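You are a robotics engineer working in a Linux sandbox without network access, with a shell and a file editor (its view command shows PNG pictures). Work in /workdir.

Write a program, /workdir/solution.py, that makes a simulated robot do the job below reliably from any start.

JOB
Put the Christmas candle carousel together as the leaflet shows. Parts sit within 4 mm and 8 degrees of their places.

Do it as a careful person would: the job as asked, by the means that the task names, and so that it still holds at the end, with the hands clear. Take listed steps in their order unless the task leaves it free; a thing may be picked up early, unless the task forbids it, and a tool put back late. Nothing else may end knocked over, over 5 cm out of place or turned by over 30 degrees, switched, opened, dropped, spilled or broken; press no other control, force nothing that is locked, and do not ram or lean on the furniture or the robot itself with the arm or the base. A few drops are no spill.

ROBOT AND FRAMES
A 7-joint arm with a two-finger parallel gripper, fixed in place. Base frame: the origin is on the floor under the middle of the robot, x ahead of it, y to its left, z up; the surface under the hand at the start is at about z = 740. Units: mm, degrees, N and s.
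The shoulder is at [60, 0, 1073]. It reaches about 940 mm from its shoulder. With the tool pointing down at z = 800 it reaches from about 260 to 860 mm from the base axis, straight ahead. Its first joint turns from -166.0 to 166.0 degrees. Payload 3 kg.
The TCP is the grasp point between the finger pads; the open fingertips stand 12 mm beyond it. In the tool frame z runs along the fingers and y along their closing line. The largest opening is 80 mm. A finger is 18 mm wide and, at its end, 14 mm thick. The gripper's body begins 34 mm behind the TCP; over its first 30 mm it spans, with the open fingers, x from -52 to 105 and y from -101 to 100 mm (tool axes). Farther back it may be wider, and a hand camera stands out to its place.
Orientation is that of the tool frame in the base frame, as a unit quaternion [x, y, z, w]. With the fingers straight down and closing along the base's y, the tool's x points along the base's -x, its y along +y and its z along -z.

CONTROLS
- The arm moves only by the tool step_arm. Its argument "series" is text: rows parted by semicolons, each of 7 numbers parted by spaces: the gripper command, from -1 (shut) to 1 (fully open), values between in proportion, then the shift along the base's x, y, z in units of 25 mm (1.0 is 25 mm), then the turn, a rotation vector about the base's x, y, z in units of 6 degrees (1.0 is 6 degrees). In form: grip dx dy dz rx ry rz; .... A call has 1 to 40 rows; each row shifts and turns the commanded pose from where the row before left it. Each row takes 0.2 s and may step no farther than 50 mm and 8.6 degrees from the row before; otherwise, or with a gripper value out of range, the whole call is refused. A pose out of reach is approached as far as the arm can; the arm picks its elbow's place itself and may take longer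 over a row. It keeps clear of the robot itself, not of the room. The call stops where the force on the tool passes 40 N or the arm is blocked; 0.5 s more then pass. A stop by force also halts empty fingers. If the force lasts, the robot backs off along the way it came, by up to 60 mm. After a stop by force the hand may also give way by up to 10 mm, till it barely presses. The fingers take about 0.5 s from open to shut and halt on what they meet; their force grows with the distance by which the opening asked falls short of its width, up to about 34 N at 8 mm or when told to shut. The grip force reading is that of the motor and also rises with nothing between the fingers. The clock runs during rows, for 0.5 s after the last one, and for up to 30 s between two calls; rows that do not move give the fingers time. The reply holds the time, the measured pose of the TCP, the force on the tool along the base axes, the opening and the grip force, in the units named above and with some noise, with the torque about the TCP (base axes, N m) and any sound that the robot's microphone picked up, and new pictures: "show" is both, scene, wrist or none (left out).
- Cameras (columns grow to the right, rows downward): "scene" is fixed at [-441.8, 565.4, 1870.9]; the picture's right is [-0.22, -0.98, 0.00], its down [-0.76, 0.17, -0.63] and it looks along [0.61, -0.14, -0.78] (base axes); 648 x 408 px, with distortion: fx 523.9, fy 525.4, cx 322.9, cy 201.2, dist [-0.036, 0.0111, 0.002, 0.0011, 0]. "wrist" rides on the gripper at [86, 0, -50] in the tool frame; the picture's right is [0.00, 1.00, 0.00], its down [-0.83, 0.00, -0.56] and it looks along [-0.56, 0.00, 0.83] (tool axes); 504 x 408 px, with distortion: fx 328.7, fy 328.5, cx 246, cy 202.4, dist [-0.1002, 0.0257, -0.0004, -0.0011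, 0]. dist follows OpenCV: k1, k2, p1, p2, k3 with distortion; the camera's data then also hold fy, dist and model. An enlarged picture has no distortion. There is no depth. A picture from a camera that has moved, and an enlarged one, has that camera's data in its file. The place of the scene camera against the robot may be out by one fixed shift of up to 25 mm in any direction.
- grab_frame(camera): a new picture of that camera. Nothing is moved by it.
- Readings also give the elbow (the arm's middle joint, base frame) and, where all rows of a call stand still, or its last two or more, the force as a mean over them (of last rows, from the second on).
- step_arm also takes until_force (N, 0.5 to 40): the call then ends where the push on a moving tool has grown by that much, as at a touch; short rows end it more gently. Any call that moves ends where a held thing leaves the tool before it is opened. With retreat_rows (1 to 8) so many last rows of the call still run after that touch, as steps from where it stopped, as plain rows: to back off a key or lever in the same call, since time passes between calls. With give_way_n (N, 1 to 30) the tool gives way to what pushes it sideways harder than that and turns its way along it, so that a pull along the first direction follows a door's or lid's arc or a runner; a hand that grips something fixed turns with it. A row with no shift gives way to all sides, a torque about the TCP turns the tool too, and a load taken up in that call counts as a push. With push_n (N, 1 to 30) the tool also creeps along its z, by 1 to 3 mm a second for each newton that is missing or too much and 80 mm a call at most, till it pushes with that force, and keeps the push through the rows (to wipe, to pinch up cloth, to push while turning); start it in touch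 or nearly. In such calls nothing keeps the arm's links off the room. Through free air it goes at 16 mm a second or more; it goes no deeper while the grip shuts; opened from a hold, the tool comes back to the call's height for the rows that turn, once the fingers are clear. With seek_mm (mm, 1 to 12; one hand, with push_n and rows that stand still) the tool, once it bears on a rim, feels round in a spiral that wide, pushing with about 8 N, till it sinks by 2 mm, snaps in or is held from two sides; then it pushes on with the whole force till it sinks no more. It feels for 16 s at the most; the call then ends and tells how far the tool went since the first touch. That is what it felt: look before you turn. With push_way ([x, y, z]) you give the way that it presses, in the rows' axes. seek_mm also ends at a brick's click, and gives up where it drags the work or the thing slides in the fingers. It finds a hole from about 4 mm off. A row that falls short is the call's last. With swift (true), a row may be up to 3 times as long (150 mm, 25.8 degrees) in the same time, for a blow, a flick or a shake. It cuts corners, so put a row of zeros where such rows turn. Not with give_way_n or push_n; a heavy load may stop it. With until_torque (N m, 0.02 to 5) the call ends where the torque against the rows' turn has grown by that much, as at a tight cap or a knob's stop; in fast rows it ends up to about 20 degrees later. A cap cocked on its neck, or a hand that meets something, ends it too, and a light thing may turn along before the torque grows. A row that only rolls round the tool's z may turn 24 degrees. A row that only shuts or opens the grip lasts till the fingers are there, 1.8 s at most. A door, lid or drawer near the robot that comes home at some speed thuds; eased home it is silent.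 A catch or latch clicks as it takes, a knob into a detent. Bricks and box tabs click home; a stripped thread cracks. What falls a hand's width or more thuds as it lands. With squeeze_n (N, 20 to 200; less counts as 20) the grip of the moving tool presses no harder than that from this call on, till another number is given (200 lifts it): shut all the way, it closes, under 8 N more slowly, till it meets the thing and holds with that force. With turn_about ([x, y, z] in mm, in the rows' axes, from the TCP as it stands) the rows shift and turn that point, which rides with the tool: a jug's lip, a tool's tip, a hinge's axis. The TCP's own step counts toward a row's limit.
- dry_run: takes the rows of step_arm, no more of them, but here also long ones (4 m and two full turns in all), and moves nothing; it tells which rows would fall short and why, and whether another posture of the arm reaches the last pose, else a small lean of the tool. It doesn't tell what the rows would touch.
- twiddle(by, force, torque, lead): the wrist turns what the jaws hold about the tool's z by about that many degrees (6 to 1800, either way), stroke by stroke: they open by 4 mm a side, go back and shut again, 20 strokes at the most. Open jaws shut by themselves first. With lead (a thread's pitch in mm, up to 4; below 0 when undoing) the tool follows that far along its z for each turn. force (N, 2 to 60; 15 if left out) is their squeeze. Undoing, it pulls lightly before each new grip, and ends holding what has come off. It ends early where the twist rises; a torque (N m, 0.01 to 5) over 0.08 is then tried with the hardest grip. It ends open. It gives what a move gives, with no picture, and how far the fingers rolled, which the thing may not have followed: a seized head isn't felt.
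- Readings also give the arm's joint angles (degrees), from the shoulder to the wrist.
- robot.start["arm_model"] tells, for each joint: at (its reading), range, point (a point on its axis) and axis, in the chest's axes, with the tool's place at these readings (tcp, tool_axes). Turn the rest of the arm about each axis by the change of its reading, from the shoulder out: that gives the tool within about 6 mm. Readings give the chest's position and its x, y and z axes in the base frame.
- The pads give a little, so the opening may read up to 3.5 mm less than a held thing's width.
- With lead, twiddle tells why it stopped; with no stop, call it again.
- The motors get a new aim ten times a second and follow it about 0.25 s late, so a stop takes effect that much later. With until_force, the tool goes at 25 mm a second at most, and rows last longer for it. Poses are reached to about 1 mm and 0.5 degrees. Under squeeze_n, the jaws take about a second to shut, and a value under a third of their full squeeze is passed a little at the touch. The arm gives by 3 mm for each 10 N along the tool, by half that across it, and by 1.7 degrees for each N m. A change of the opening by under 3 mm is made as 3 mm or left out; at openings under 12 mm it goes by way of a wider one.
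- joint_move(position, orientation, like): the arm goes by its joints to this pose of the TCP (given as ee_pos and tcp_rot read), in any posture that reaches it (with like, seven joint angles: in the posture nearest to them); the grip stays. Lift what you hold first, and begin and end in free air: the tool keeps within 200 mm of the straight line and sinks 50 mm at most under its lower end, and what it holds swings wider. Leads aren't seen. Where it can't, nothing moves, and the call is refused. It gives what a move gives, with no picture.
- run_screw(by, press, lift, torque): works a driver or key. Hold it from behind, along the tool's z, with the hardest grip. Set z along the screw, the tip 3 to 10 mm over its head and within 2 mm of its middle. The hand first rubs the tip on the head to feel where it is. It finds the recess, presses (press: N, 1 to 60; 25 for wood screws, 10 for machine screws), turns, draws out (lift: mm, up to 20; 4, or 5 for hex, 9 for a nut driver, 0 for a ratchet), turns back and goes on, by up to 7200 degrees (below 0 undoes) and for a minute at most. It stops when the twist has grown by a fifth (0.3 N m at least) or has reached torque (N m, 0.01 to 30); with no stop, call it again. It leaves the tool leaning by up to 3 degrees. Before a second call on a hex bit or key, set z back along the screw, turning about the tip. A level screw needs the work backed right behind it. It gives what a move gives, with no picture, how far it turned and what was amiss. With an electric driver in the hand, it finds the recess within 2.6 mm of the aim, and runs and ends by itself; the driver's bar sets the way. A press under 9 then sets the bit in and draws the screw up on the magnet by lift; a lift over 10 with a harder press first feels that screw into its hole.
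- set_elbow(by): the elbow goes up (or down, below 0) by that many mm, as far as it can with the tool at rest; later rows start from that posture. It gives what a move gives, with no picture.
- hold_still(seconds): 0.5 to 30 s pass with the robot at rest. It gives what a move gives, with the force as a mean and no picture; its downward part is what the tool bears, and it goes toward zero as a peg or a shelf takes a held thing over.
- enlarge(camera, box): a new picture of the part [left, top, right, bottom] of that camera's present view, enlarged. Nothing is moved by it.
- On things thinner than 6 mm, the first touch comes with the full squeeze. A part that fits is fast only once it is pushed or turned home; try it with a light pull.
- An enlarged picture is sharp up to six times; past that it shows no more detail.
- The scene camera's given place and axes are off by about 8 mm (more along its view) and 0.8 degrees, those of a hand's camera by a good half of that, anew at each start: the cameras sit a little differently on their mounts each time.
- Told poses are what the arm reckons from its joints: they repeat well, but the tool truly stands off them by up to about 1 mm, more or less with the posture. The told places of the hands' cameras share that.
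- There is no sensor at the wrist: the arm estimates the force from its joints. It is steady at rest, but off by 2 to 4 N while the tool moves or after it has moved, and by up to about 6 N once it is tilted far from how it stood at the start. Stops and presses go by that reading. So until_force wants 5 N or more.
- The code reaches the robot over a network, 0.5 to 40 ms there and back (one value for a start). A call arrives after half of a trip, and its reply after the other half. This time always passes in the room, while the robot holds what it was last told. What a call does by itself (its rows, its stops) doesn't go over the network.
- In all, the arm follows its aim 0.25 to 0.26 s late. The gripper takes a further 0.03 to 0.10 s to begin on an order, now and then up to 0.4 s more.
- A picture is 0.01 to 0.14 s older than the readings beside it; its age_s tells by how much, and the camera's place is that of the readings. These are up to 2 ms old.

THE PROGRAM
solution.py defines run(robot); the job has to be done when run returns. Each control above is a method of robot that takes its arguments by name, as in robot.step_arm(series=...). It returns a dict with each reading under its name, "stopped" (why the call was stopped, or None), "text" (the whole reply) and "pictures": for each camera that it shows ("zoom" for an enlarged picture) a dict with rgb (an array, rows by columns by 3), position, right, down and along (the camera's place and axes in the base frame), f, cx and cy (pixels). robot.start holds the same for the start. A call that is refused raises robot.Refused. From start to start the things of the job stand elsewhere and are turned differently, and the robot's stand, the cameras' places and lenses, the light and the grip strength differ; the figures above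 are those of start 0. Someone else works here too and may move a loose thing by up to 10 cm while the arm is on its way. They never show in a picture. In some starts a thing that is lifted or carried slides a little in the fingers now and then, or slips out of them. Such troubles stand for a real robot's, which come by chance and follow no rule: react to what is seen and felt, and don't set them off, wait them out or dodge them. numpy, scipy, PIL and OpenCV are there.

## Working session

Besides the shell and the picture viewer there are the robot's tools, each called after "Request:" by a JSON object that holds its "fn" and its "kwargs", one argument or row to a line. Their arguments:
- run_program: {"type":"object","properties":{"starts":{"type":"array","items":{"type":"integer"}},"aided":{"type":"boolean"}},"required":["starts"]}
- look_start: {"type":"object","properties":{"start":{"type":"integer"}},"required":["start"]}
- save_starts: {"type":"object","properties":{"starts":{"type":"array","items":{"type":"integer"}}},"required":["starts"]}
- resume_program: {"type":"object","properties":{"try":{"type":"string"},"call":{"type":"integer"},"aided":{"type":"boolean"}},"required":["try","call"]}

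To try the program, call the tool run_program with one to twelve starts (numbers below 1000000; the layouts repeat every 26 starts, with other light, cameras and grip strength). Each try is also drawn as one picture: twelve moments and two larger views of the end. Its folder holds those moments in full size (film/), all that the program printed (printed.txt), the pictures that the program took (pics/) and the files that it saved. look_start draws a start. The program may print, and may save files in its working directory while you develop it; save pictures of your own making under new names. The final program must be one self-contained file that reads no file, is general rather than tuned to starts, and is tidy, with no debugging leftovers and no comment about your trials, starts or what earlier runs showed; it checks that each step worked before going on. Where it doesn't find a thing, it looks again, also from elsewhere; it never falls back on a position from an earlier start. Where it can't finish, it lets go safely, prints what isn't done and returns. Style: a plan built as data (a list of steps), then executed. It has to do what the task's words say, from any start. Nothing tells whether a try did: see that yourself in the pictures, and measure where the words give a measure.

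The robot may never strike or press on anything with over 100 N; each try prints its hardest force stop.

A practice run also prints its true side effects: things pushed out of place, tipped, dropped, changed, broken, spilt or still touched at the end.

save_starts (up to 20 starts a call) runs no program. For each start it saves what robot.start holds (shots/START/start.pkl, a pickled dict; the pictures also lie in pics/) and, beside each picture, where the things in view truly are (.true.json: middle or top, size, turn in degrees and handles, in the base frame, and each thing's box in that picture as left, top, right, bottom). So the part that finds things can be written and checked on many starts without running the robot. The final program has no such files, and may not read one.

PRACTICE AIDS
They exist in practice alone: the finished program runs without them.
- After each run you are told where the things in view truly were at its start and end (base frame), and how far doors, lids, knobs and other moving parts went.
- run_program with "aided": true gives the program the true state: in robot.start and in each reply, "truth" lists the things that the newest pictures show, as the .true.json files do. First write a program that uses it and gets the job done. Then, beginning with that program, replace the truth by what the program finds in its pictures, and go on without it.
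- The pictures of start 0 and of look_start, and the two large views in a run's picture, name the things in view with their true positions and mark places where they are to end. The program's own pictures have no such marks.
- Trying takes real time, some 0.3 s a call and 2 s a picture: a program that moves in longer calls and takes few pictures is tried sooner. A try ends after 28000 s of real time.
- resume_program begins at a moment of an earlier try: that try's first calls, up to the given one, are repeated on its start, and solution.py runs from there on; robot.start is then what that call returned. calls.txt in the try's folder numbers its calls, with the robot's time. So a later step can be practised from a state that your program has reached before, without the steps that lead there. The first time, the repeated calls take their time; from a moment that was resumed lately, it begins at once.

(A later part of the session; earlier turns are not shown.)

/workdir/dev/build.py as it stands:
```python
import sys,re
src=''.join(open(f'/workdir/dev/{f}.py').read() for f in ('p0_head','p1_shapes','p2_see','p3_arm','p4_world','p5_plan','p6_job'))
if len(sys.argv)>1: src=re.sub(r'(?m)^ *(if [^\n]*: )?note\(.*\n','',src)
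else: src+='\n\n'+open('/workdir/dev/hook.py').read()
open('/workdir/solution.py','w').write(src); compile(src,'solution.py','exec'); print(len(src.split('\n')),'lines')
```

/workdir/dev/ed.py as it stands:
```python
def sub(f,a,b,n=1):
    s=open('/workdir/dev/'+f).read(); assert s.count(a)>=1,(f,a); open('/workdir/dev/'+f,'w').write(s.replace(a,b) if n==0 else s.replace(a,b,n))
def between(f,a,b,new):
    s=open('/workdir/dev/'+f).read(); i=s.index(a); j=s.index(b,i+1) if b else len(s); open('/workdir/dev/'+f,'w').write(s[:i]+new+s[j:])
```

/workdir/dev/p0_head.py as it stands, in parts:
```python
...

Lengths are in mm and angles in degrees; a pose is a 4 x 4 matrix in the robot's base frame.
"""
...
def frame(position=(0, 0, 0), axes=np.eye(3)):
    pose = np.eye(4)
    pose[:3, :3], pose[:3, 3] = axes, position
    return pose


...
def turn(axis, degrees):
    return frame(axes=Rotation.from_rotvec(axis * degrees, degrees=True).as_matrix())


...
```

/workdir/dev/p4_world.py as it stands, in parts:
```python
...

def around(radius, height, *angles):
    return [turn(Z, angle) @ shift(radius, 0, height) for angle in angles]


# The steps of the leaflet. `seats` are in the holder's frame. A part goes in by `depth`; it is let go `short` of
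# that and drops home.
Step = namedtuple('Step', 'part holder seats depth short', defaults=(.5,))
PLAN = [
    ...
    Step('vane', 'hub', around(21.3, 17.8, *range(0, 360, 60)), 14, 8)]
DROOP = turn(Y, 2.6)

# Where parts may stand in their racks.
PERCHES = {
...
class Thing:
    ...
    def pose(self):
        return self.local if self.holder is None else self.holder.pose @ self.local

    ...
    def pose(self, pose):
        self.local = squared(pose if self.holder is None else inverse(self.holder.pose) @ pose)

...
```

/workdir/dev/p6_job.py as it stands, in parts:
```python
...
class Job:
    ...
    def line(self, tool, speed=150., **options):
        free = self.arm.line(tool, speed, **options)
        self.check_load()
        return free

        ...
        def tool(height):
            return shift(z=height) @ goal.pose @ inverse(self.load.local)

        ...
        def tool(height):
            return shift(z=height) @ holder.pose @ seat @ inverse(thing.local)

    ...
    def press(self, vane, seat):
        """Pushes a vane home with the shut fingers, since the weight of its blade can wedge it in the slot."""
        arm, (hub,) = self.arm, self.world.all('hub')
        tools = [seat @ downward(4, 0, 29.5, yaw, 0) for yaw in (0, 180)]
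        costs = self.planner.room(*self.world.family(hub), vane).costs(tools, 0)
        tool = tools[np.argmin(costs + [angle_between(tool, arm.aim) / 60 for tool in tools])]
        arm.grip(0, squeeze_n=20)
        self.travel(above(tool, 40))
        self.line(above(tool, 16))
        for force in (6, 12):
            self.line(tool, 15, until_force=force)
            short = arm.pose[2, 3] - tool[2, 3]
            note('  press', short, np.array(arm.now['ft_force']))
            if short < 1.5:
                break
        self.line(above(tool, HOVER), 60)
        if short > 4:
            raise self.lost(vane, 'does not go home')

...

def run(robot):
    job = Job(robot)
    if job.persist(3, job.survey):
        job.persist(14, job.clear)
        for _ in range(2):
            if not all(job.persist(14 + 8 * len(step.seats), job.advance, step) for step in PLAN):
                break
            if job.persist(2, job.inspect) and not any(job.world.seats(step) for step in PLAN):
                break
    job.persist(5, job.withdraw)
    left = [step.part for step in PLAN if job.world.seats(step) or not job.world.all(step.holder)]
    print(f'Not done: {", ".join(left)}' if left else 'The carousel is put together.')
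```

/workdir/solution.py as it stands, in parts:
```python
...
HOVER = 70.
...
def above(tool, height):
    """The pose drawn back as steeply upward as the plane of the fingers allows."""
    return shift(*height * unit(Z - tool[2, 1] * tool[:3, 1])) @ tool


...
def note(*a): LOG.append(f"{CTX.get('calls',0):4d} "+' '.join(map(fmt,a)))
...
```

```bash
cd /workdir/dev; cat > e_tmp.py <<'E'
from ed import sub, between
between('p6_job.py',"        for force in (6, 12):","        self.line(above(tool, HOVER), 60)\n        if short","""        self.line(tool, 15, until_force=10)
        short = arm.pose[2, 3] - tool[2, 3]
        note('  press', short, np.array(arm.now['ft_force']))
""")
s=open('p4_world.py').read(); i=s.index('def around(radius'); j=s.index('# Where parts may stand in their racks.')
block=s[i:j]; open('p4_world.py','w').write(s[:i].rstrip('\n')+'\n\n'+s[j:])
block=block.replace("""# The steps of the leaflet. `seats` are in the holder's frame. A part goes in by `depth`; it is let go `short` of
# that and drops home.
""","""# The base stays where it stands. `seats` are in the holder's frame; a part goes into its seat by `depth` and is let
# go `short` of that.
""").replace("DROOP = turn(Y, 2.6)","# A fitted vane hangs by the play of its slot.\nDROOP = turn(Y, 2.6)")
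h=open('p0_head.py').read().rstrip('\n')
open('p0_head.py','w').write(h+"\n\n\n# ---------------------------------------------------------------- the steps of the leaflet\n\n"+block.rstrip('\n')+'\n\n\n')
sub('p0_head.py','''Lengths are in mm and angles''','''PLAN lists the steps. The wrist camera finds the parts by fitting their shapes to its pictures (World). For each
step the Planner picks a grip and a goal that leave room for the hand; a part that can't go straight to its seat is
first turned over or put aside. The Job makes these moves, checks each by sight and touch, and searches the table
again when a part has slipped or has been moved.

Lengths are in mm and angles''')
sub('p6_job.py','''def run(robot):
''','''def run(robot):
    """Surveys the table, works through the plan, and goes through it once more if the inspection finds a fault."""
''')
E
python3 e_tmp.py; python3 build.py final; cd ..; awk 'length>120{print FNR": "$0}' solution.py; grep -n -i -E "note\(|pickle|open\(|truth|debug|trial|start ?[0-9]" solution.py; python3 - <<'E'
import ast,re,collections
src=open('/workdir/solution.py').read(); t=ast.parse(src)
words=collections.Counter(re.findall(r'[A-Za-z_]\w*',src))
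names=[n.name for n in ast.walk(t) if isinstance(n,(ast.FunctionDef,ast.ClassDef))]+[x.id for n in t.body if isinstance(n,ast.Assign) for x in ast.walk(n) if isinstance(x,ast.Name) and isinstance(x.ctx,ast.Store)]
print('used once:',[n for n in names if words[n]<2])
for f in ast.walk(t):
    if isinstance(f,ast.FunctionDef):
        st={x.id for x in ast.walk(f) if isinstance(x,ast.Name) and isinstance(x.ctx,ast.Store)}|{a.arg for a in f.args.args}
        ld={x.id for x in ast.walk(f) if isinstance(x,ast.Name) and isinstance(x.ctx,ast.Load)}
        u=st-ld-{'_','self'}
        if u: print(f.name,u)
print(re.findall(r'\n{4,}',src).__len__(),'runs of 3+ blank lines;', len(re.findall(r' +\n',src)),'trailing spaces')
ns={}; exec(compile(src,'s','exec'),ns); print(len(ns['PLAN']),'steps')
E
sed -n 1,30p solution.py; sed -n 92,122p solution.py; grep -n -B6 -A4 "^# Where parts may stand" solution.py; tail -18 solution.py
```

```text
1853 lines
used once: []
0 runs of 3+ blank lines; 0 trailing spaces
8 steps
"""Puts the Christmas candle carousel together in the order of its leaflet.

PLAN lists the steps. The wrist camera finds the parts by fitting their shapes to its pictures (World). For each
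step the Planner picks a grip and a goal that leave room for the hand; a part that can't go straight to its seat is
first turned over or put aside. The Job makes these moves, checks each by sight and touch, and searches the table
again when a part has slipped or has been moved.

Lengths are in mm and angles in degrees; a pose is a 4 x 4 matrix in the robot's base frame.
"""
from collections import namedtuple
from itertools import product

import cv2
import numpy as np
from scipy.spatial import cKDTree
from scipy.spatial.transform import Rotation

TABLE = 740.0
X, Y, Z = np.eye(3)
EYE = np.eye(4)


class Trouble(Exception):
    """A move or a check did not turn out as planned; `place` is where to look for the reason."""

    def __init__(self, text, place=None):
        super().__init__(text)
        self.place = place




def on_table(x, y, yaw=0.):
    return shift(x, y, TABLE) @ turn(Z, yaw)


# ---------------------------------------------------------------- the steps of the leaflet

def around(radius, height, *angles):
    return [turn(Z, angle) @ shift(radius, 0, height) for angle in angles]


# The base stays where it stands. `seats` are in the holder's frame; a part goes into its seat by `depth` and is let
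# go `short` of that.
Step = namedtuple('Step', 'part holder seats depth short', defaults=(.5,))
PLAN = [
    Step('turntable', 'base', [shift(z=24)], 33),
    Step('snowman', 'turntable', around(34, 8, 300), 10),
    Step('tree', 'turntable', around(34, 8, 60, 180), 10),
    Step('candle', 'base', around(78, 23.5, 90, 270), 15),
    Step('post', 'base', around(74, 21, 0, 180), 15),
    Step('bridge', 'base', [shift(z=110.5)], 60),
    Step('hub', 'base', [shift(z=144.8)], 27),
    Step('vane', 'hub', around(21.3, 17.8, *range(0, 360, 60)), 14, 8)]
# A fitted vane hangs by the play of its slot.
DROOP = turn(Y, 2.6)


# ---------------------------------------------------------------- shapes

def circle(radius, centre=(0, 0), start=0, end=360):
621-    Kind('post', POST, 'pale', 2, ROUND, falls=toppled(POST, 91.2)),
622-    Kind('tree', TREE, 'green', 2, ROUND, falls=toppled(TREE, 98.4)),
623-    Kind('snowman', SNOWMAN, 'grey', 1, ROUND, falls=toppled(SNOWMAN, 95.7)),
624-    Kind('vane', VANE, 'pale', 6, 1,
625-         rests=[*map(lying_vane, (-90, -80, -40, 90, 152)), BLADE_FLAT, shift(z=RACK_TOP) @ BLADE_FLAT]))}
626-
627:# Where parts may stand in their racks.
628-PERCHES = {
629-    'candle': ('post rack', [shift(55 * k - 82.5, 0, 6) for k in range(4)]),
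630-    'post': ('post rack', [shift(55 * k - 82.5, 0, 18.5) for k in range(4)]),
631-    'vane': ('vane rack', [shift(52 * k - 130, 0, RACK_TOP) @ turn(Z, side) @ turn(Y, 3)
        if self.arm.aim[2, 3] < TABLE + 300:
            self.travel(on_table(*self.arm.shoulder[:2], self.heading) @ downward(450, 0, 350, 0, 0))
        return True


def run(robot):
    """Surveys the table, works through the plan, and goes through it once more if the inspection finds a fault."""
    job = Job(robot)
    if job.persist(3, job.survey):
        job.persist(14, job.clear)
        for _ in range(2):
            if not all(job.persist(14 + 8 * len(step.seats), job.advance, step) for step in PLAN):
                break
            if job.persist(2, job.inspect) and not any(job.world.seats(step) for step in PLAN):
                break
    job.persist(5, job.withdraw)
    left = [step.part for step in PLAN if job.world.seats(step) or not job.world.all(step.holder)]
    print(f'Not done: {", ".join(left)}' if left else 'The carousel is put together.')
```

Request:
{"fn": "run_program", "kwargs": {
  "starts": [136,137,138,139,140,141,142,143,144,145,146,147]
}}

```text
start 136: the program ran to its end; ended at 951 s after 712 calls; force stops 0; side effects: none; picture: runs/030_start136/film.png
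truly, at the start (base frame, mm): carousel base middle [342.0, 410.0, 768.0], turned 129.0 degrees; carousel turntable middle [250.0, 674.0, 813.0], turned -180.0 degrees; wooden tree middle [451.0, 542.0, 769.0], turned -127.0 degrees; wooden tree middle [62.0, 821.0, 769.0], turned -108.0 degrees; wooden snowman middle [505.0, -13.0, 764.0], turned -130.0 degrees; carousel post middle [39.0, 664.0, 811.0], turned -48.0 degrees; carousel candle middle [113.0, 582.0, 781.0], turned -48.0 degrees; carousel post middle [75.0, 623.0, 811.0], turned -48.0 degrees; carousel candle middle [150.0, 541.0, 781.0], turned -48.0 degrees; carousel bridge middle [63.0, 487.0, 746.0], turned -49.0 degrees; fan hub middle [394.0, 157.0, 762.0], turned 119.0 degrees; fan vane middle [480.0, 300.0, 764.0], turned 47.0 degrees; fan vane middle [691.0, 436.0, 751.0], turned 13.0 degrees; fan vane middle [619.0, 319.0, 752.0], turned -43.0 degrees; fan vane middle [615.0, -49.0, 752.0], turned -117.0 degrees; fan vane middle [492.0, 84.0, 752.0], turned -146.0 degrees
truly, at the end (base frame, mm): carousel base middle [342.0, 410.0, 768.0], turned 129.0 degrees; carousel turntable middle [342.0, 410.0, 837.0], turned 131.0 degrees; wooden tree middle [354.0, 441.0, 801.0], turned -147.0 degrees; wooden tree middle [309.0, 403.0, 801.0], turned 173.0 degrees; wooden snowman middle [365.0, 383.0, 796.0], turned -150.0 degrees; carousel post middle [389.0, 352.0, 813.0], turned -35.0 degrees; carousel candle middle [281.0, 360.0, 799.0], turned 26.0 degrees; carousel post middle [296.0, 467.0, 813.0], turned -35.0 degrees; carousel bridge middle [343.0, 410.0, 857.0], turned -51.0 degrees; fan hub middle [342.0, 410.0, 907.0], turned 131.0 degrees; fan vane middle [323.0, 354.0, 904.0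], turned -109.0 degrees; fan vane middle [303.0, 454.0, 904.0], turned 131.0 degrees; fan vane middle [361.0, 466.0, 904.0], turned 71.0 degrees; fan vane middle [285.0, 398.0, 904.0], turned -169.0 degrees; fan vane middle [381.0, 366.0, 904.0], turned -49.0 degrees; fan vane middle [400.0, 421.0, 904.0], turned 11.0 degrees
Fitted: turntable
Fitted: snowman
Fitted: tree
Fitted: tree
Fitted: candle
Fitted: candle
Fitted: post
Fitted: post
Fitted: bridge
Fitted: hub
Fitted: vane
Fitted: vane
Fitted: vane
Fitted: vane
Looking again: something has been moved
Fitted: vane
Fitted: vane
The carousel is put together.

start 137: the program ran to its end; ended at 1056 s after 752 calls; force stops 0; side effects: none; picture: runs/030_start137/film.png
truly, at the start (base frame, mm): carousel base middle [417.0, 417.0, 768.0], turned -45.0 degrees; carousel turntable middle [429.0, 647.0, 813.0], turned 45.0 degrees; wooden tree middle [280.0, 739.0, 769.0], turned -97.0 degrees; wooden tree middle [252.0, 609.0, 769.0], turned -30.0 degrees; wooden snowman middle [344.0, 268.0, 764.0], turned -178.0 degrees; carousel post middle [106.0, 643.0, 811.0], turned -43.0 degrees; carousel candle middle [187.0, 567.0, 781.0], turned -43.0 degrees; carousel post middle [146.0, 605.0, 811.0], turned -43.0 degrees; carousel candle middle [227.0, 529.0, 781.0], turned -43.0 degrees; carousel bridge middle [121.0, 502.0, 746.0], turned -34.0 degrees; fan hub middle [230.0, 368.0, 762.0], turned -101.0 degrees; fan vane middle [426.0, 224.0, 752.0], turned 39.0 degrees; fan vane middle [603.0, 98.0, 752.0], turned 140.0 degrees; fan vane middle [613.0, 487.0, 752.0], turned -122.0 degrees; fan vane middle [804.0, 139.0, 751.0], turned -17.0 degrees; fan vane middle [746.0, 346.0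, 752.0], turned 59.0 degrees
truly, at the end (base frame, mm): carousel base middle [417.0, 417.0, 768.0], turned -45.0 degrees; carousel turntable middle [417.0, 417.0, 837.0], turned 15.0 degrees; wooden tree middle [385.0, 408.0, 801.0], turned -68.0 degrees; wooden tree middle [426.0, 450.0, 801.0], turned 15.0 degrees; wooden snowman middle [442.0, 393.0, 796.0], turned 121.0 degrees; carousel post middle [469.0, 365.0, 813.0], turned -135.0 degrees; carousel post middle [365.0, 469.0, 813.0], turned -31.0 degrees; carousel candle middle [362.0, 362.0, 799.0], turned -74.0 degrees; carousel bridge middle [418.0, 417.0, 857.0], turned -45.0 degrees; fan hub middle [417.0, 418.0, 907.0], turned -103.0 degrees; fan vane middle [474.0, 435.0, 904.0], turned 17.0 degrees; fan vane middle [374.0, 457.0, 904.0], turned 137.0 degrees; fan vane middle [405.0, 360.0, 904.0], turned -103.0 degrees; fan vane middle [430.0, 475.0, 904.0], turned 77.0 degrees; fan vane middle [461.0, 378.0, 904.0], turned -43.0 degrees; fan vane middle [361.0, 400.0, 904.0], turned -163.0 degrees
Fitted: turntable
Fitted: snowman
Fitted: tree
Fitted: tree
Fitted: candle
Fitted: candle
Fitted: post
Fitted: post
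Fitted: bridge
Fitted: hub
Fitted: vane
Fitted: vane
Fitted: vane
Fitted: vane
Looking again: something has been moved
Fitted: vane
Fitted: vane
The carousel is put together.

start 138: the program ran to its end; ended at 820 s after 629 calls; force stops 0; side effects: none; picture: runs/030_start138/film.png
truly, at the start (base frame, mm): carousel base middle [356.0, 348.0, 768.0], turned -138.0 degrees; carousel turntable middle [291.0, 714.0, 813.0], turned -24.0 degrees; wooden tree middle [381.0, 557.0, 769.0], turned 153.0 degrees; wooden tree middle [151.0, 803.0, 769.0], turned 80.0 degrees; wooden snowman middle [694.0, 379.0, 764.0], turned 25.0 degrees; carousel post middle [105.0, 646.0, 811.0], turned -52.0 degrees; carousel candle middle [175.0, 559.0, 781.0], turned -52.0 degrees; carousel post middle [140.0, 603.0, 811.0], turned -52.0 degrees; carousel candle middle [209.0, 516.0, 781.0], turned -52.0 degrees; carousel bridge middle [82.0, 504.0, 746.0], turned -32.0 degrees; fan hub middle [472.0, 172.0, 762.0], turned -169.0 degrees; fan vane middle [774.0, 316.0, 752.0], turned -50.0 degrees; fan vane middle [576.0, 274.0, 764.0], turned 44.0 degrees; fan vane middle [532.0, 81.0, 751.0], turned -8.0 degrees; fan vane middle [583.0, 501.0, 752.0], turned -12.0 degrees; fan vane middle [806.0, 123.0, 751.0], turned -86.0 degrees
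truly, at the end (base frame, mm): carousel base middle [357.0, 348.0, 768.0], turned -138.0 degrees; carousel turntable middle [357.0, 349.0, 837.0], turned -77.0 degrees; wooden tree middle [349.0, 382.0, 801.0], turned 151.0 degrees; wooden tree middle [389.0, 338.0, 801.0], turned -87.0 degrees; wooden snowman middle [331.0, 326.0, 796.0], turned -171.0 degrees; carousel post middle [302.0, 299.0, 813.0], turned -93.0 degrees; carousel candle middle [409.0, 291.0, 799.0], turned -32.0 degrees; carousel post middle [411.0, 398.0, 813.0], turned -77.0 degrees; carousel candle middle [304.0, 406.0, 799.0], turned -32.0 degrees; carousel bridge middle [357.0, 348.0, 857.0], turned -138.0 degrees; fan hub middle [357.0, 349.0, 907.0], turned -134.0 degrees; fan vane middle [299.0, 363.0, 904.0], turned 166.0 degrees; fan vane middle [397.0, 391.0, 904.0], turned 46.0 degrees; fan vane middle [340.0, 406.0, 904.0], turned 106.0 degrees; fan vane middle [373.0, 292.0, 904.0], turned -74.0 degrees; fan vane middle [414.0, 335.0, 904.0], turned -14.0 degrees
Fitted: turntable
Fitted: snowman
Fitted: tree
Fitted: tree
Fitted: candle
Fitted: candle
Fitted: post
Fitted: post
Fitted: bridge
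Fitted: hub
Fitted: vane
Fitted: vane
Fitted: vane
Fitted: vane
Fitted: vane
Fitted: vane
The carousel is put together.

start 139: the program ran to its end; ended at 946 s after 688 calls; force stops 0; side effects: none; picture: runs/030_start139/film.png
truly, at the start (base frame, mm): carousel base middle [537.0, 385.0, 768.0], turned 136.0 degrees; carousel turntable middle [449.0, 554.0, 813.0], turned -50.0 degrees; wooden tree middle [392.0, 685.0, 769.0], turned 175.0 degrees; wooden tree middle [165.0, 681.0, 769.0], turned -81.0 degrees; wooden snowman middle [898.0, 279.0, 764.0], turned 76.0 degrees; carousel post middle [273.0, 583.0, 811.0], turned -44.0 degrees; carousel candle middle [352.0, 505.0, 781.0], turned -44.0 degrees; carousel post middle [312.0, 544.0, 811.0], turned -44.0 degrees; carousel candle middle [392.0, 467.0, 781.0], turned -44.0 degrees; carousel bridge middle [215.0, 472.0, 746.0], turned -19.0 degrees; fan hub middle [468.0, 218.0, 762.0], turned 170.0 degrees; fan vane middle [759.0, 285.0, 752.0], turned 15.0 degrees; fan vane middle [848.0, 190.0, 751.0], turned 127.0 degrees; fan vane middle [568.0, 99.0, 752.0], turned -74.0 degrees; fan vane middle [768.0, -66.0, 752.0], turned 85.0 degrees; fan vane middle [590.0, 187.0, 752.0], turned 128.0 degrees
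truly, at the end (base frame, mm): carousel base middle [537.0, 385.0, 768.0], turned 136.0 degrees; carousel turntable middle [537.0, 385.0, 837.0], turned -104.0 degrees; wooden tree middle [561.0, 361.0, 801.0], turned -169.0 degrees; wooden tree middle [546.0, 418.0, 801.0], turned -125.0 degrees; wooden snowman middle [504.0, 376.0, 796.0], turned 32.0 degrees; carousel post middle [590.0, 334.0, 813.0], turned -119.0 degrees; carousel candle middle [591.0, 441.0, 799.0], turned -12.0 degrees; carousel post middle [484.0, 436.0, 813.0], turned -104.0 degrees; carousel candle middle [483.0, 328.0, 799.0], turned -88.0 degrees; carousel bridge middle [537.0, 385.0, 857.0], turned 136.0 degrees; fan hub middle [538.0, 385.0, 907.0], turned -163.0 degrees; fan vane middle [581.0, 345.0, 904.0], turned -43.0 degrees; fan vane middle [594.0, 402.0, 904.0], turned 17.0 degrees; fan vane middle [525.0, 327.0, 904.0], turned -103.0 degrees; fan vane middle [481.0, 367.0, 904.0], turned -163.0 degrees; fan vane middle [551.0, 442.0, 904.0], turned 77.0 degrees
Fitted: turntable
Fitted: snowman
Fitted: tree
Fitted: tree
Fitted: candle
Fitted: candle
Fitted: post
Fitted: post
Fitted: bridge
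Fitted: hub
Fitted: vane
Fitted: vane
Fitted: vane
Fitted: vane
Fitted: vane
Fitted: vane
The carousel is put together.

start 140: the program ran to its end; ended at 947 s after 684 calls; force stops 0; side effects: none; picture: runs/030_start140/film.png
truly, at the start (base frame, mm): carousel base middle [556.0, 449.0, 768.0], turned -47.0 degrees; carousel turntable middle [449.0, 729.0, 813.0], turned 48.0 degrees; wooden tree middle [503.0, 658.0, 769.0], turned -22.0 degrees; wooden tree middle [256.0, 457.0, 769.0], turned 51.0 degrees; wooden snowman middle [606.0, 274.0, 764.0], turned -124.0 degrees; carousel post middle [242.0, 628.0, 811.0], turned -32.0 degrees; carousel candle middle [336.0, 568.0, 781.0], turned -32.0 degrees; carousel post middle [289.0, 598.0, 811.0], turned -32.0 degrees; carousel candle middle [383.0, 539.0, 781.0], turned -32.0 degrees; carousel bridge middle [354.0, 374.0, 746.0], turned 148.0 degrees; fan hub middle [747.0, 399.0, 762.0], turned -42.0 degrees; fan vane middle [698.0, 125.0, 752.0], turned 2.0 degrees; fan vane middle [755.0, 263.0, 764.0], turned 56.0 degrees; fan vane middle [912.0, 81.0, 758.0], turned 65.0 degrees; fan vane middle [484.0, 269.0, 751.0], turned -41.0 degrees; fan vane middle [849.0, 330.0, 752.0], turned -2.0 degrees
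truly, at the end (base frame, mm): carousel base middle [555.0, 448.0, 768.0], turned -47.0 degrees; carousel turntable middle [555.0, 448.0, 837.0], turned 11.0 degrees; wooden tree middle [521.0, 442.0, 801.0], turned -25.0 degrees; wooden tree middle [567.0, 481.0, 801.0], turned 32.0 degrees; wooden snowman middle [578.0, 423.0, 796.0], turned -174.0 degrees; carousel post middle [504.0, 503.0, 813.0], turned -16.0 degrees; carousel post middle [606.0, 395.0, 813.0], turned -91.0 degrees; carousel candle middle [498.0, 395.0, 799.0], turned -73.0 degrees; carousel bridge middle [556.0, 449.0, 857.0], turned -46.0 degrees; fan hub middle [555.0, 448.0, 907.0], turned -45.0 degrees; fan vane middle [570.0, 505.0, 904.0], turned 75.0 degrees; fan vane middle [612.0, 464.0, 904.0], turned 15.0 degrees; fan vane middle [513.0, 489.0, 904.0], turned 135.0 degrees; fan vane middle [540.0, 391.0, 904.0], turned -105.0 degrees; fan vane middle [598.0, 407.0, 904.0], turned -45.0 degrees; fan vane middle [499.0, 433.0, 904.0], turned -164.0 degrees
Fitted: turntable
Fitted: snowman
Fitted: tree
Fitted: tree
Fitted: candle
Fitted: candle
Fitted: post
Fitted: post
Fitted: bridge
Fitted: hub
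Fitted: vane
Fitted: vane
Fitted: vane
Fitted: vane
Fitted: vane
Looking again: something has been moved
Fitted: vane
The carousel is put together.

start 141: the program ran to its end; ended at 1114 s after 754 calls; force stops 0; side effects: none; picture: runs/030_start141/film.png
truly, at the start (base frame, mm): carousel base middle [407.0, 418.0, 768.0], turned -45.0 degrees; carousel turntable middle [296.0, 629.0, 813.0], turned -59.0 degrees; wooden tree middle [550.0, 502.0, 769.0], turned 177.0 degrees; wooden tree middle [471.0, 575.0, 769.0], turned 3.0 degrees; wooden snowman middle [814.0, 277.0, 764.0], turned -58.0 degrees; carousel post middle [92.0, 626.0, 811.0], turned -33.0 degrees; carousel candle middle [185.0, 565.0, 781.0], turned -33.0 degrees; carousel post middle [138.0, 596.0, 811.0], turned -33.0 degrees; carousel candle middle [231.0, 535.0, 781.0], turned -33.0 degrees; carousel bridge middle [336.0, 792.0, 746.0], turned -46.0 degrees; fan hub middle [434.0, 185.0, 762.0], turned 52.0 degrees; fan vane middle [275.0, 310.0, 751.0], turned -121.0 degrees; fan vane middle [633.0, 398.0, 751.0], turned 14.0 degrees; fan vane middle [718.0, 323.0, 752.0], turned -97.0 degrees; fan vane middle [843.0, 103.0, 752.0], turned 54.0 degrees; fan vane middle [640.0, 44.0, 752.0], turned -63.0 degrees
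truly, at the end (base frame, mm): carousel base middle [406.0, 418.0, 768.0], turned -45.0 degrees; carousel turntable middle [407.0, 417.0, 837.0], turned -104.0 degrees; wooden tree middle [415.0, 450.0, 801.0], turned -122.0 degrees; wooden tree middle [374.0, 408.0, 801.0], turned 109.0 degrees; wooden snowman middle [431.0, 393.0, 796.0], turned 151.0 degrees; carousel post middle [354.0, 470.0, 813.0], turned -31.0 degrees; carousel candle middle [462.0, 472.0, 799.0], turned 48.0 degrees; carousel post middle [459.0, 365.0, 813.0], turned -121.0 degrees; carousel candle middle [352.0, 362.0, 799.0], turned -73.0 degrees; carousel bridge middle [407.0, 417.0, 857.0], turned 135.0 degrees; fan hub middle [407.0, 418.0, 907.0], turned 78.0 degrees; fan vane middle [451.0, 378.0, 904.0], turned -42.0 degrees; fan vane middle [463.0, 436.0, 904.0], turned 18.0 degrees; fan vane middle [394.0, 360.0, 904.0], turned -102.0 degrees; fan vane middle [351.0, 399.0, 904.0], turned -162.0 degrees; fan vane middle [363.0, 457.0, 904.0], turned 138.0 degrees
Fitted: turntable
Fitted: snowman
Fitted: tree
Fitted: tree
Fitted: candle
Fitted: candle
Fitted: post
Fitted: post
Fitted: bridge
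Fitted: hub
Fitted: vane
Fitted: vane
Fitted: vane
Fitted: vane
Fitted: vane
Fitted: vane
The carousel is put together.

start 142: the program ran to its end; ended at 1242 s after 708 calls; force stops 0; side effects: none; picture: runs/030_start142/film.png
truly, at the start (base frame, mm): carousel base middle [534.0, 357.0, 768.0], turned -46.0 degrees; carousel turntable middle [485.0, 602.0, 813.0], turned -120.0 degrees; wooden tree middle [573.0, 698.0, 769.0], turned 24.0 degrees; wooden tree middle [623.0, 577.0, 769.0], turned -6.0 degrees; wooden snowman middle [474.0, 213.0, 764.0], turned 150.0 degrees; carousel post middle [254.0, 587.0, 811.0], turned -41.0 degrees; carousel candle middle [338.0, 513.0, 781.0], turned -41.0 degrees; carousel post middle [296.0, 550.0, 811.0], turned -41.0 degrees; carousel candle middle [379.0, 477.0, 781.0], turned -41.0 degrees; carousel bridge middle [236.0, 460.0, 746.0], turned -64.0 degrees; fan hub middle [806.0, 290.0, 762.0], turned 125.0 degrees; fan vane middle [771.0, -57.0, 751.0], turned -14.0 degrees; fan vane middle [689.0, 442.0, 752.0], turned -124.0 degrees; fan vane middle [927.0, 182.0, 752.0], turned -77.0 degrees; fan vane middle [786.0, 158.0, 764.0], turned 40.0 degrees; fan vane middle [654.0, 29.0, 752.0], turned 127.0 degrees
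truly, at the end (base frame, mm): carousel base middle [534.0, 357.0, 768.0], turned -46.0 degrees; carousel turntable middle [534.0, 357.0, 837.0], turned -104.0 degrees; wooden tree middle [502.0, 347.0, 801.0], turned -45.0 degrees; wooden tree middle [542.0, 390.0, 801.0], turned -156.0 degrees; wooden snowman middle [559.0, 333.0, 796.0], turned 105.0 degrees; carousel post middle [585.0, 303.0, 813.0], turned -122.0 degrees; carousel candle middle [590.0, 411.0, 799.0], turned -16.0 degrees; carousel post middle [482.0, 410.0, 813.0], turned -16.0 degrees; carousel candle middle [478.0, 303.0, 799.0], turned -75.0 degrees; carousel bridge middle [534.0, 356.0, 857.0], turned -46.0 degrees; fan hub middle [534.0, 357.0, 907.0], turned 135.0 degrees; fan vane middle [492.0, 398.0, 904.0], turned 135.0 degrees; fan vane middle [519.0, 300.0, 904.0], turned -105.0 degrees; fan vane middle [549.0, 414.0, 904.0], turned 75.0 degrees; fan vane middle [591.0, 373.0, 904.0], turned 15.0 degrees; fan vane middle [576.0, 315.0, 904.0], turned -45.0 degrees
Fitted: turntable
Fitted: snowman
Fitted: tree
Fitted: tree
Fitted: candle
Fitted: candle
Fitted: post
Fitted: post
Fitted: bridge
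Fitted: hub
Fitted: vane
Fitted: vane
Fitted: vane
Looking again: something has been moved
Fitted: vane
Fitted: vane
Looking again: no vane can be taken
Fitted: vane
The carousel is put together.

start 143: the program ran to its end; ended at 2019 s after 1140 calls; force stops 0; side effects: none; picture: runs/030_start143/film.png
truly, at the start (base frame, mm): carousel base middle [430.0, 386.0, 768.0], turned -46.0 degrees; carousel turntable middle [337.0, 581.0, 813.0], turned -73.0 degrees; wooden tree middle [230.0, 681.0, 769.0], turned 68.0 degrees; wooden tree middle [311.0, 753.0, 769.0], turned -123.0 degrees; wooden snowman middle [474.0, 1.0, 764.0], turned -129.0 degrees; carousel post middle [130.0, 562.0, 811.0], turned -47.0 degrees; carousel candle middle [205.0, 481.0, 781.0], turned -47.0 degrees; carousel post middle [167.0, 522.0, 811.0], turned -47.0 degrees; carousel candle middle [243.0, 440.0, 781.0], turned -47.0 degrees; carousel bridge middle [139.0, 405.0, 746.0], turned 113.0 degrees; fan hub middle [526.0, 56.0, 762.0], turned -180.0 degrees; fan vane middle [264.0, 276.0, 751.0], turned -20.0 degrees; fan vane middle [585.0, 233.0, 764.0], turned 45.0 degrees; fan vane middle [472.0, 137.0, 752.0], turned 57.0 degrees; fan vane middle [835.0, 27.0, 752.0], turned 2.0 degrees; fan vane middle [824.0, 164.0, 751.0], turned 56.0 degrees
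truly, at the end (base frame, mm): carousel base middle [430.0, 384.0, 768.0], turned -47.0 degrees; carousel turntable middle [429.0, 384.0, 837.0], turned -107.0 degrees; wooden tree middle [439.0, 417.0, 801.0], turned 36.0 degrees; wooden tree middle [396.0, 376.0, 801.0], turned -140.0 degrees; wooden snowman middle [453.0, 359.0, 796.0], turned -145.0 degrees; carousel post middle [379.0, 438.0, 813.0], turned -47.0 degrees; carousel candle middle [486.0, 438.0, 799.0], turned 50.0 degrees; carousel post middle [480.0, 330.0, 813.0], turned -123.0 degrees; carousel candle middle [373.0, 331.0, 799.0], turned -76.0 degrees; carousel bridge middle [429.0, 384.0, 857.0], turned 133.0 degrees; fan hub middle [429.0, 384.0, 908.0], turned -164.0 degrees; fan vane middle [486.0, 401.0, 905.0], turned 16.0 degrees; fan vane middle [415.0, 327.0, 906.0], turned -103.0 degrees; fan vane middle [464.0, 422.0, 783.0], turned -86.0 degrees; fan vane middle [373.0, 368.0, 904.0], turned -163.0 degrees; fan vane middle [443.0, 442.0, 903.0], turned 76.0 degrees
Fitted: turntable
Fitted: snowman
Fitted: tree
Fitted: tree
Fitted: candle
Fitted: candle
Fitted: post
Fitted: post
Fitted: bridge
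Fitted: hub
Looking again: the vane slipped out of the fingers
Looking again: the vane could not be gripped
Fitted: vane
Fitted: vane
Looking again: something has been moved
Fitted: vane
Fitted: vane
Looking again: the vane could not be gripped
Looking again: the hub is not where it was
Looking again: the arm was stopped on its way
Looking again: the hub is not where it was
Looking again: the hub is not where it was
Looking again: the hub is not where it was
Looking again: the hub is not where it was
Looking again: the hub is not where it was
Looking again: the hub is not where it was
Looking again: the hub is not where it was
Looking again: the hub is not where it was
Looking again: the hub is not where it was
Looking again: the hub is not where it was
Looking again: the hub is not where it was
Looking again: the hub is not where it was
Looking again: the hub is not where it was
Looking again: the hub is not where it was
Looking again: the hub is not where it was
Looking again: the hub is not where it was
Looking again: the vane is not in its seat
Fitted: vane
Looking again: no vane can be taken
Looking again: no vane can be taken
Looking again: no vane can be taken
Looking again: no vane can be taken
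Looking again: no vane can be taken
Looking again: no vane can be taken
Not done: vane

start 144: the program ran to its end; ended at 1015 s after 718 calls; force stops 0; side effects: none; picture: runs/030_start144/film.png
truly, at the start (base frame, mm): carousel base middle [413.0, 469.0, 768.0], turned -128.0 degrees; carousel turntable middle [360.0, 697.0, 813.0], turned 29.0 degrees; wooden tree middle [54.0, 571.0, 769.0], turned -47.0 degrees; wooden tree middle [253.0, 736.0, 769.0], turned -44.0 degrees; wooden snowman middle [508.0, 242.0, 764.0], turned -141.0 degrees; carousel post middle [80.0, 689.0, 811.0], turned -46.0 degrees; carousel candle middle [157.0, 610.0, 781.0], turned -46.0 degrees; carousel post middle [118.0, 650.0, 811.0], turned -46.0 degrees; carousel candle middle [196.0, 570.0, 781.0], turned -46.0 degrees; carousel bridge middle [183.0, 460.0, 746.0], turned 148.0 degrees; fan hub middle [439.0, 147.0, 762.0], turned 67.0 degrees; fan vane middle [694.0, 408.0, 752.0], turned -141.0 degrees; fan vane middle [793.0, 89.0, 752.0], turned -53.0 degrees; fan vane middle [506.0, 614.0, 752.0], turned 120.0 degrees; fan vane middle [645.0, 479.0, 751.0], turned -37.0 degrees; fan vane middle [755.0, 344.0, 752.0], turned -98.0 degrees
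truly, at the end (base frame, mm): carousel base middle [413.0, 468.0, 768.0], turned -128.0 degrees; carousel turntable middle [413.0, 468.0, 837.0], turned 53.0 degrees; wooden tree middle [400.0, 499.0, 801.0], turned -40.0 degrees; wooden tree middle [392.0, 441.0, 801.0], turned 127.0 degrees; wooden snowman middle [447.0, 464.0, 796.0], turned -149.0 degrees; carousel post middle [367.0, 410.0, 813.0], turned -83.0 degrees; carousel candle middle [474.0, 421.0, 799.0], turned -22.0 degrees; carousel post middle [458.0, 527.0, 813.0], turned -42.0 degrees; carousel candle middle [351.0, 516.0, 799.0], turned -22.0 degrees; carousel bridge middle [412.0, 468.0, 857.0], turned 52.0 degrees; fan hub middle [413.0, 469.0, 907.0], turned 110.0 degrees; fan vane middle [471.0, 458.0, 904.0], turned -10.0 degrees; fan vane middle [433.0, 413.0, 904.0], turned -70.0 degrees; fan vane middle [451.0, 514.0, 904.0], turned 50.0 degrees; fan vane middle [375.0, 424.0, 904.0], turned -130.0 degrees; fan vane middle [355.0, 479.0, 904.0], turned 170.0 degrees
Fitted: turntable
Fitted: snowman
Fitted: tree
Fitted: tree
Fitted: candle
Fitted: candle
Fitted: post
Looking again: the post slipped out of the fingers
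Fitted: post
Fitted: bridge
Fitted: hub
Fitted: vane
Fitted: vane
Fitted: vane
Fitted: vane
Fitted: vane
Fitted: vane
The carousel is put together.

start 145: the program ran to its end; ended at 1122 s after 775 calls; force stops 0; side effects: none; picture: runs/030_start145/film.png
truly, at the start (base frame, mm): carousel base middle [430.0, 396.0, 768.0], turned -45.0 degrees; carousel turntable middle [352.0, 614.0, 813.0], turned 88.0 degrees; wooden tree middle [219.0, 803.0, 769.0], turned -26.0 degrees; wooden tree middle [234.0, 694.0, 769.0], turned 31.0 degrees; wooden snowman middle [468.0, 223.0, 764.0], turned 154.0 degrees; carousel post middle [144.0, 636.0, 811.0], turned -48.0 degrees; carousel candle middle [218.0, 553.0, 781.0], turned -48.0 degrees; carousel post middle [181.0, 595.0, 811.0], turned -48.0 degrees; carousel candle middle [255.0, 512.0, 781.0], turned -48.0 degrees; carousel bridge middle [96.0, 485.0, 746.0], turned -34.0 degrees; fan hub middle [573.0, 10.0, 762.0], turned -135.0 degrees; fan vane middle [665.0, 306.0, 751.0], turned 37.0 degrees; fan vane middle [849.0, 300.0, 752.0], turned -48.0 degrees; fan vane middle [540.0, 517.0, 752.0], turned 129.0 degrees; fan vane middle [519.0, 117.0, 752.0], turned -57.0 degrees; fan vane middle [833.0, 124.0, 752.0], turned 90.0 degrees
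truly, at the end (base frame, mm): carousel base middle [428.0, 387.0, 768.0], turned -46.0 degrees; carousel turntable middle [428.0, 387.0, 837.0], turned 14.0 degrees; wooden tree middle [395.0, 379.0, 801.0], turned -103.0 degrees; wooden tree middle [438.0, 420.0, 801.0], turned -16.0 degrees; wooden snowman middle [452.0, 363.0, 796.0], turned 107.0 degrees; carousel post middle [377.0, 441.0, 813.0], turned -46.0 degrees; carousel candle middle [484.0, 441.0, 799.0], turned 47.0 degrees; carousel post middle [479.0, 334.0, 813.0], turned -121.0 degrees; carousel candle middle [372.0, 333.0, 799.0], turned -72.0 degrees; carousel bridge middle [428.0, 387.0, 857.0], turned -46.0 degrees; fan hub middle [428.0, 388.0, 907.0], turned -106.0 degrees; fan vane middle [412.0, 331.0, 904.0], turned -106.0 degrees; fan vane middle [371.0, 373.0, 904.0], turned -166.0 degrees; fan vane middle [444.0, 444.0, 904.0], turned 74.0 degrees; fan vane middle [486.0, 402.0, 904.0], turned 14.0 degrees; fan vane middle [387.0, 430.0, 904.0], turned 134.0 degrees
Fitted: turntable
Fitted: snowman
Fitted: tree
Fitted: tree
Fitted: candle
Looking again: the base is not where it was
Fitted: candle
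Fitted: post
Fitted: post
Fitted: bridge
Fitted: hub
Fitted: vane
Fitted: vane
Fitted: vane
Fitted: vane
Looking again: the vane slipped out of the fingers
Fitted: vane
Fitted: vane
The carousel is put together.

start 146: the program ran to its end; ended at 1193 s after 806 calls; force stops 0; side effects: none; picture: runs/030_start146/film.png
truly, at the start (base frame, mm): carousel base middle [476.0, 396.0, 768.0], turned -46.0 degrees; carousel turntable middle [386.0, 688.0, 813.0], turned -133.0 degrees; wooden tree middle [504.0, 567.0, 769.0], turned 164.0 degrees; wooden tree middle [249.0, 767.0, 769.0], turned 129.0 degrees; wooden snowman middle [671.0, 415.0, 764.0], turned 23.0 degrees; carousel post middle [192.0, 655.0, 811.0], turned -28.0 degrees; carousel candle middle [290.0, 602.0, 781.0], turned -28.0 degrees; carousel post middle [240.0, 629.0, 811.0], turned -28.0 degrees; carousel candle middle [338.0, 576.0, 781.0], turned -28.0 degrees; carousel bridge middle [294.0, 358.0, 746.0], turned 131.0 degrees; fan hub middle [515.0, 188.0, 762.0], turned -148.0 degrees; fan vane middle [767.0, 354.0, 751.0], turned -158.0 degrees; fan vane middle [775.0, 33.0, 751.0], turned 131.0 degrees; fan vane middle [589.0, 28.0, 752.0], turned -55.0 degrees; fan vane middle [837.0, 220.0, 751.0], turned -84.0 degrees; fan vane middle [655.0, 125.0, 752.0], turned -19.0 degrees
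truly, at the end (base frame, mm): carousel base middle [476.0, 396.0, 768.0], turned -46.0 degrees; carousel turntable middle [476.0, 396.0, 837.0], turned -106.0 degrees; wooden tree middle [485.0, 428.0, 801.0], turned 163.0 degrees; wooden tree middle [443.0, 388.0, 801.0], turned -52.0 degrees; wooden snowman middle [499.0, 371.0, 796.0], turned -84.0 degrees; carousel post middle [424.0, 448.0, 813.0], turned -15.0 degrees; carousel candle middle [531.0, 450.0, 799.0], turned -14.0 degrees; carousel post middle [528.0, 342.0, 813.0], turned -91.0 degrees; carousel candle middle [420.0, 341.0, 799.0], turned -75.0 degrees; carousel bridge middle [476.0, 396.0, 857.0], turned -46.0 degrees; fan hub middle [476.0, 396.0, 907.0], turned -108.0 degrees; fan vane middle [494.0, 452.0, 904.0], turned 72.0 degrees; fan vane middle [419.0, 383.0, 904.0], turned -168.0 degrees; fan vane middle [458.0, 340.0, 904.0], turned -108.0 degrees; fan vane middle [534.0, 408.0, 904.0], turned 12.0 degrees; fan vane middle [436.0, 439.0, 904.0], turned 132.0 degrees
Fitted: turntable
Fitted: snowman
Fitted: tree
Fitted: tree
Fitted: candle
Fitted: candle
Fitted: post
Fitted: post
Fitted: bridge
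Fitted: hub
Fitted: vane
Looking again: something has been moved
Fitted: vane
Fitted: vane
Fitted: vane
Fitted: vane
Looking again: the vane slipped out of the fingers
Fitted: vane
The carousel is put together.

start 147: the program ran to its end; ended at 1099 s after 750 calls; force stops 1, the hardest at 40 N; side effects: none; picture: runs/030_start147/film.png
truly, at the start (base frame, mm): carousel base middle [405.0, 275.0, 768.0], turned -142.0 degrees; carousel turntable middle [239.0, 750.0, 813.0], turned 162.0 degrees; wooden tree middle [324.0, 625.0, 769.0], turned -145.0 degrees; wooden tree middle [167.0, 628.0, 769.0], turned -173.0 degrees; wooden snowman middle [780.0, 167.0, 764.0], turned -124.0 degrees; carousel post middle [207.0, 548.0, 811.0], turned -50.0 degrees; carousel candle middle [279.0, 463.0, 781.0], turned -50.0 degrees; carousel post middle [243.0, 506.0, 811.0], turned -50.0 degrees; carousel candle middle [314.0, 421.0, 781.0], turned -50.0 degrees; carousel bridge middle [195.0, 391.0, 746.0], turned -34.0 degrees; fan hub middle [692.0, -25.0, 762.0], turned 84.0 degrees; fan vane middle [762.0, 276.0, 752.0], turned 58.0 degrees; fan vane middle [628.0, 386.0, 751.0], turned 72.0 degrees; fan vane middle [650.0, 258.0, 751.0], turned -61.0 degrees; fan vane middle [587.0, 77.0, 752.0], turned 95.0 degrees; fan vane middle [471.0, 125.0, 752.0], turned -142.0 degrees
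truly, at the end (base frame, mm): carousel base middle [404.0, 275.0, 768.0], turned -142.0 degrees; carousel turntable middle [404.0, 275.0, 837.0], turned 159.0 degrees; wooden tree middle [378.0, 254.0, 801.0], turned -32.0 degrees; wooden snowman middle [437.0, 263.0, 796.0], turned -130.0 degrees; carousel post middle [346.0, 230.0, 813.0], turned -82.0 degrees; carousel candle middle [356.0, 336.0, 799.0], turned 56.0 degrees; carousel post middle [462.0, 321.0, 813.0], turned -112.0 degrees; carousel candle middle [452.0, 214.0, 799.0], turned -125.0 degrees; carousel bridge middle [404.0, 276.0, 857.0], turned -142.0 degrees; fan hub middle [404.0, 276.0, 907.0], turned 99.0 degrees; fan vane middle [451.0, 312.0, 904.0], turned 39.0 degrees; fan vane middle [349.0, 297.0, 904.0], turned 159.0 degrees; fan vane middle [358.0, 239.0, 904.0], turned -141.0 degrees; fan vane middle [413.0, 217.0, 904.0], turned -81.0 degrees; fan vane middle [459.0, 254.0, 904.0], turned -21.0 degrees; fan vane middle [395.0, 334.0, 904.0], turned 99.0 degrees
Fitted: turntable
Fitted: snowman
Fitted: tree
Fitted: tree
Fitted: candle
Fitted: candle
Fitted: post
Fitted: post
Fitted: bridge
Fitted: hub
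Looking again: something has been moved
Fitted: vane
Fitted: vane
Fitted: vane
Fitted: vane
Fitted: vane
Fitted: vane
The carousel is put together.
```

```bash
cd /workdir/dev; cp ../solution.py sol_030.py; mkdir -p old8; cp p?_*.py old8/; ls ../runs/030_start143 ../runs/030_start143/film; ls ../runs/030_start143/pics | wc -l; ls ../runs/030_start143/pics | head -8; du -sh ../runs; df -h /workdir | tail -1
```

```text
../runs/030_start143:
calls.txt
film
film.png
pics
printed.txt
solution.py

../runs/030_start143/film:
00_0s.png
01_48s.png
02_111s.png
03_183s.png
04_287s.png
05_409s.png
06_688s.png
07_893s.png
08_1116s.png
09_1373s.png
10_1610s.png
11_2019s.png
484
000_scene.json
000_scene.png
000_wrist.json
000_wrist.png
004_wrist.json
004_wrist.png
008_wrist.json
008_wrist.png
4.7G	../runs
/dev/vda        252G  6.2G   75G   8% /
```

View /workdir/runs/030_start143/film.png

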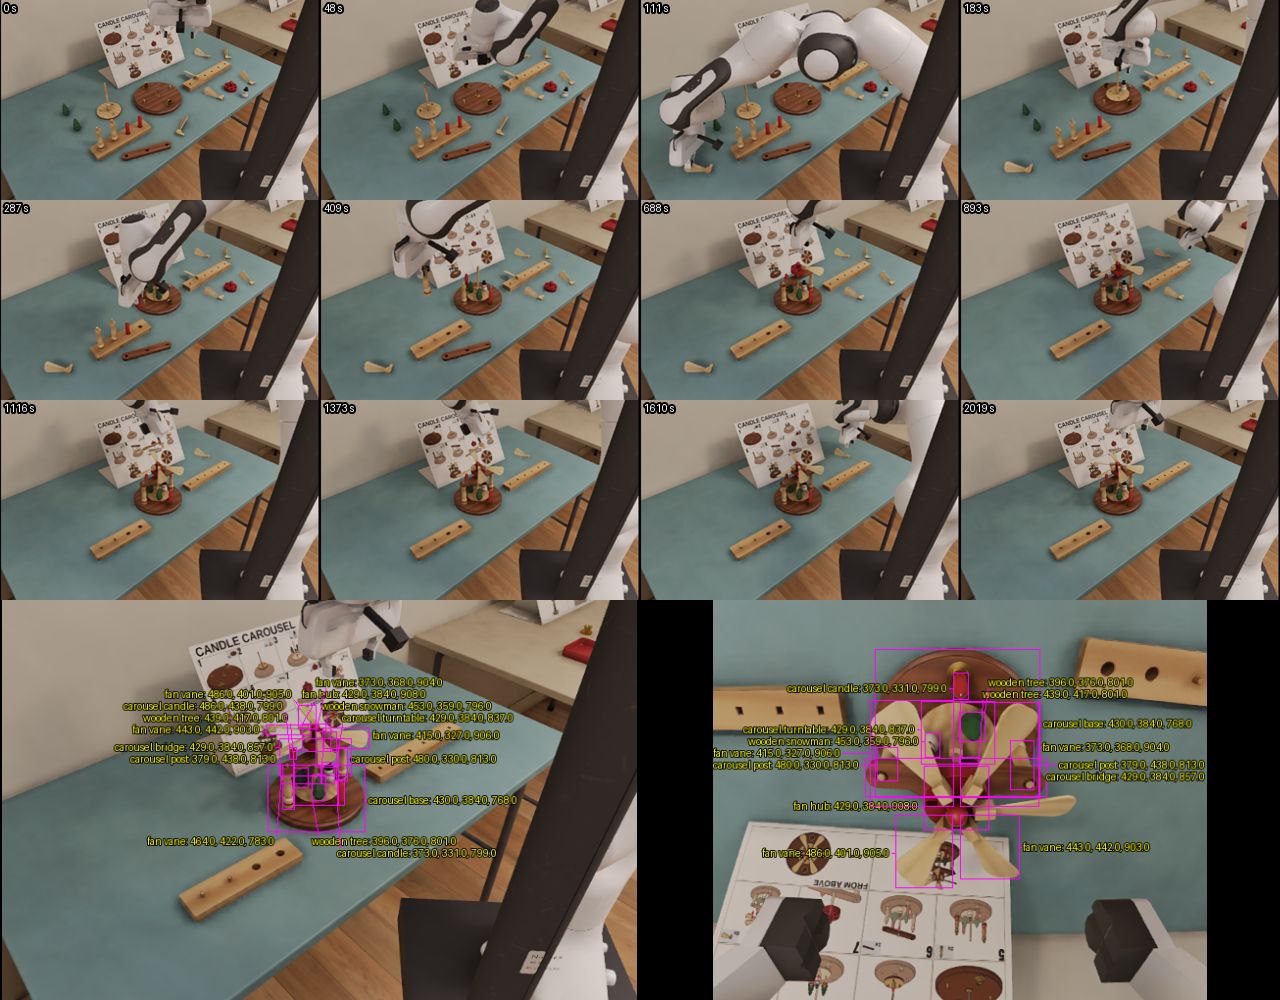

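```bash
cd /workdir/runs/030_start143; ls pics/*.png | sed 's/pics.//; s/_wrist.png//' | tr '\n' ' ' | cut -c300-; echo; cat pics/008_wrist.json | tr -d ' \n' | cut -c1-900; echo; awk 'NR%40==0' calls.txt | tr '\n' ';'
```

```text
1 1164 1167 1172 1175 1178 1181 1184 1187 1190 1193 1196 1199 119 1202 127 132 136 144 152 160 165 169 176 184 192 198 202 209 216 223 229 232 239 244 251 257 260 270 276 283 288 291 299 303 310 316 319 326 333 340 344 347 355 361 368 373 376 383 388 399 402 405 410 419 422 425 430 437 442 452 459 465 468 475 485 492 497 507 515 520 523 530 540 547 553 563 568 572 575 580 587 592 595 603 612 619 623 634 641 646 649 656 666 674 680 690 698 701 704 710 717 724 727 731 736 739 742 748 753 756 759 764 769 772 775 781 786 789 792 797 802 805 808 813 819 822 825 830 835 838 841 846 852 855 858 863 868 871 874 879 884 887 891 896 901 904 907 912 917 920 923 929 934 937 940 945 950 953 956 961 966 969 973 978 983 986 989 994 999 

{"position":[262.2,366.9,1175.6],"right":[-0.8758,0.4828,-0.0039],"down":[0.4776,0.8676,0.1389],"along":[0.0704,0.1198,-0.9903],"f":328.7,"cx":246.0,"cy":202.4,"fy":328.5,"dist":[-0.1002,0.0257,-0.0004,-0.0011,0],"model":"radial","age_s":0.023}

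40 48.3 s joint_move;80 129.7 s step_arm;120 182.2 s step_arm;160 239.3 s step_arm;200 292.3 s step_arm;240 366.3 s joint_move;280 415.5 s grab_frame;320 467.0 s joint_move;360 521.5 s joint_move;400 627.4 s grab_frame;440 691.5 s hold_still;480 741.8 s step_arm;520 800.8 s step_arm;560 856.9 s step_arm;600 914.7 s grab_frame;640 966.3 s grab_frame;680 1033.0 s grab_frame;720 1104.1 s grab_frame;760 1173.1 s grab_frame;800 1242.4 s grab_frame;840 1315.2 s grab_frame;880 1388.2 s grab_frame;920 1461.3 s grab_frame;960 1531.6 s step_arm;1000 1618.2 s step_arm;1040 1693.2 s joint_move;1080 1848.1 s hold_still;1120 1945.0 s hold_still;
```

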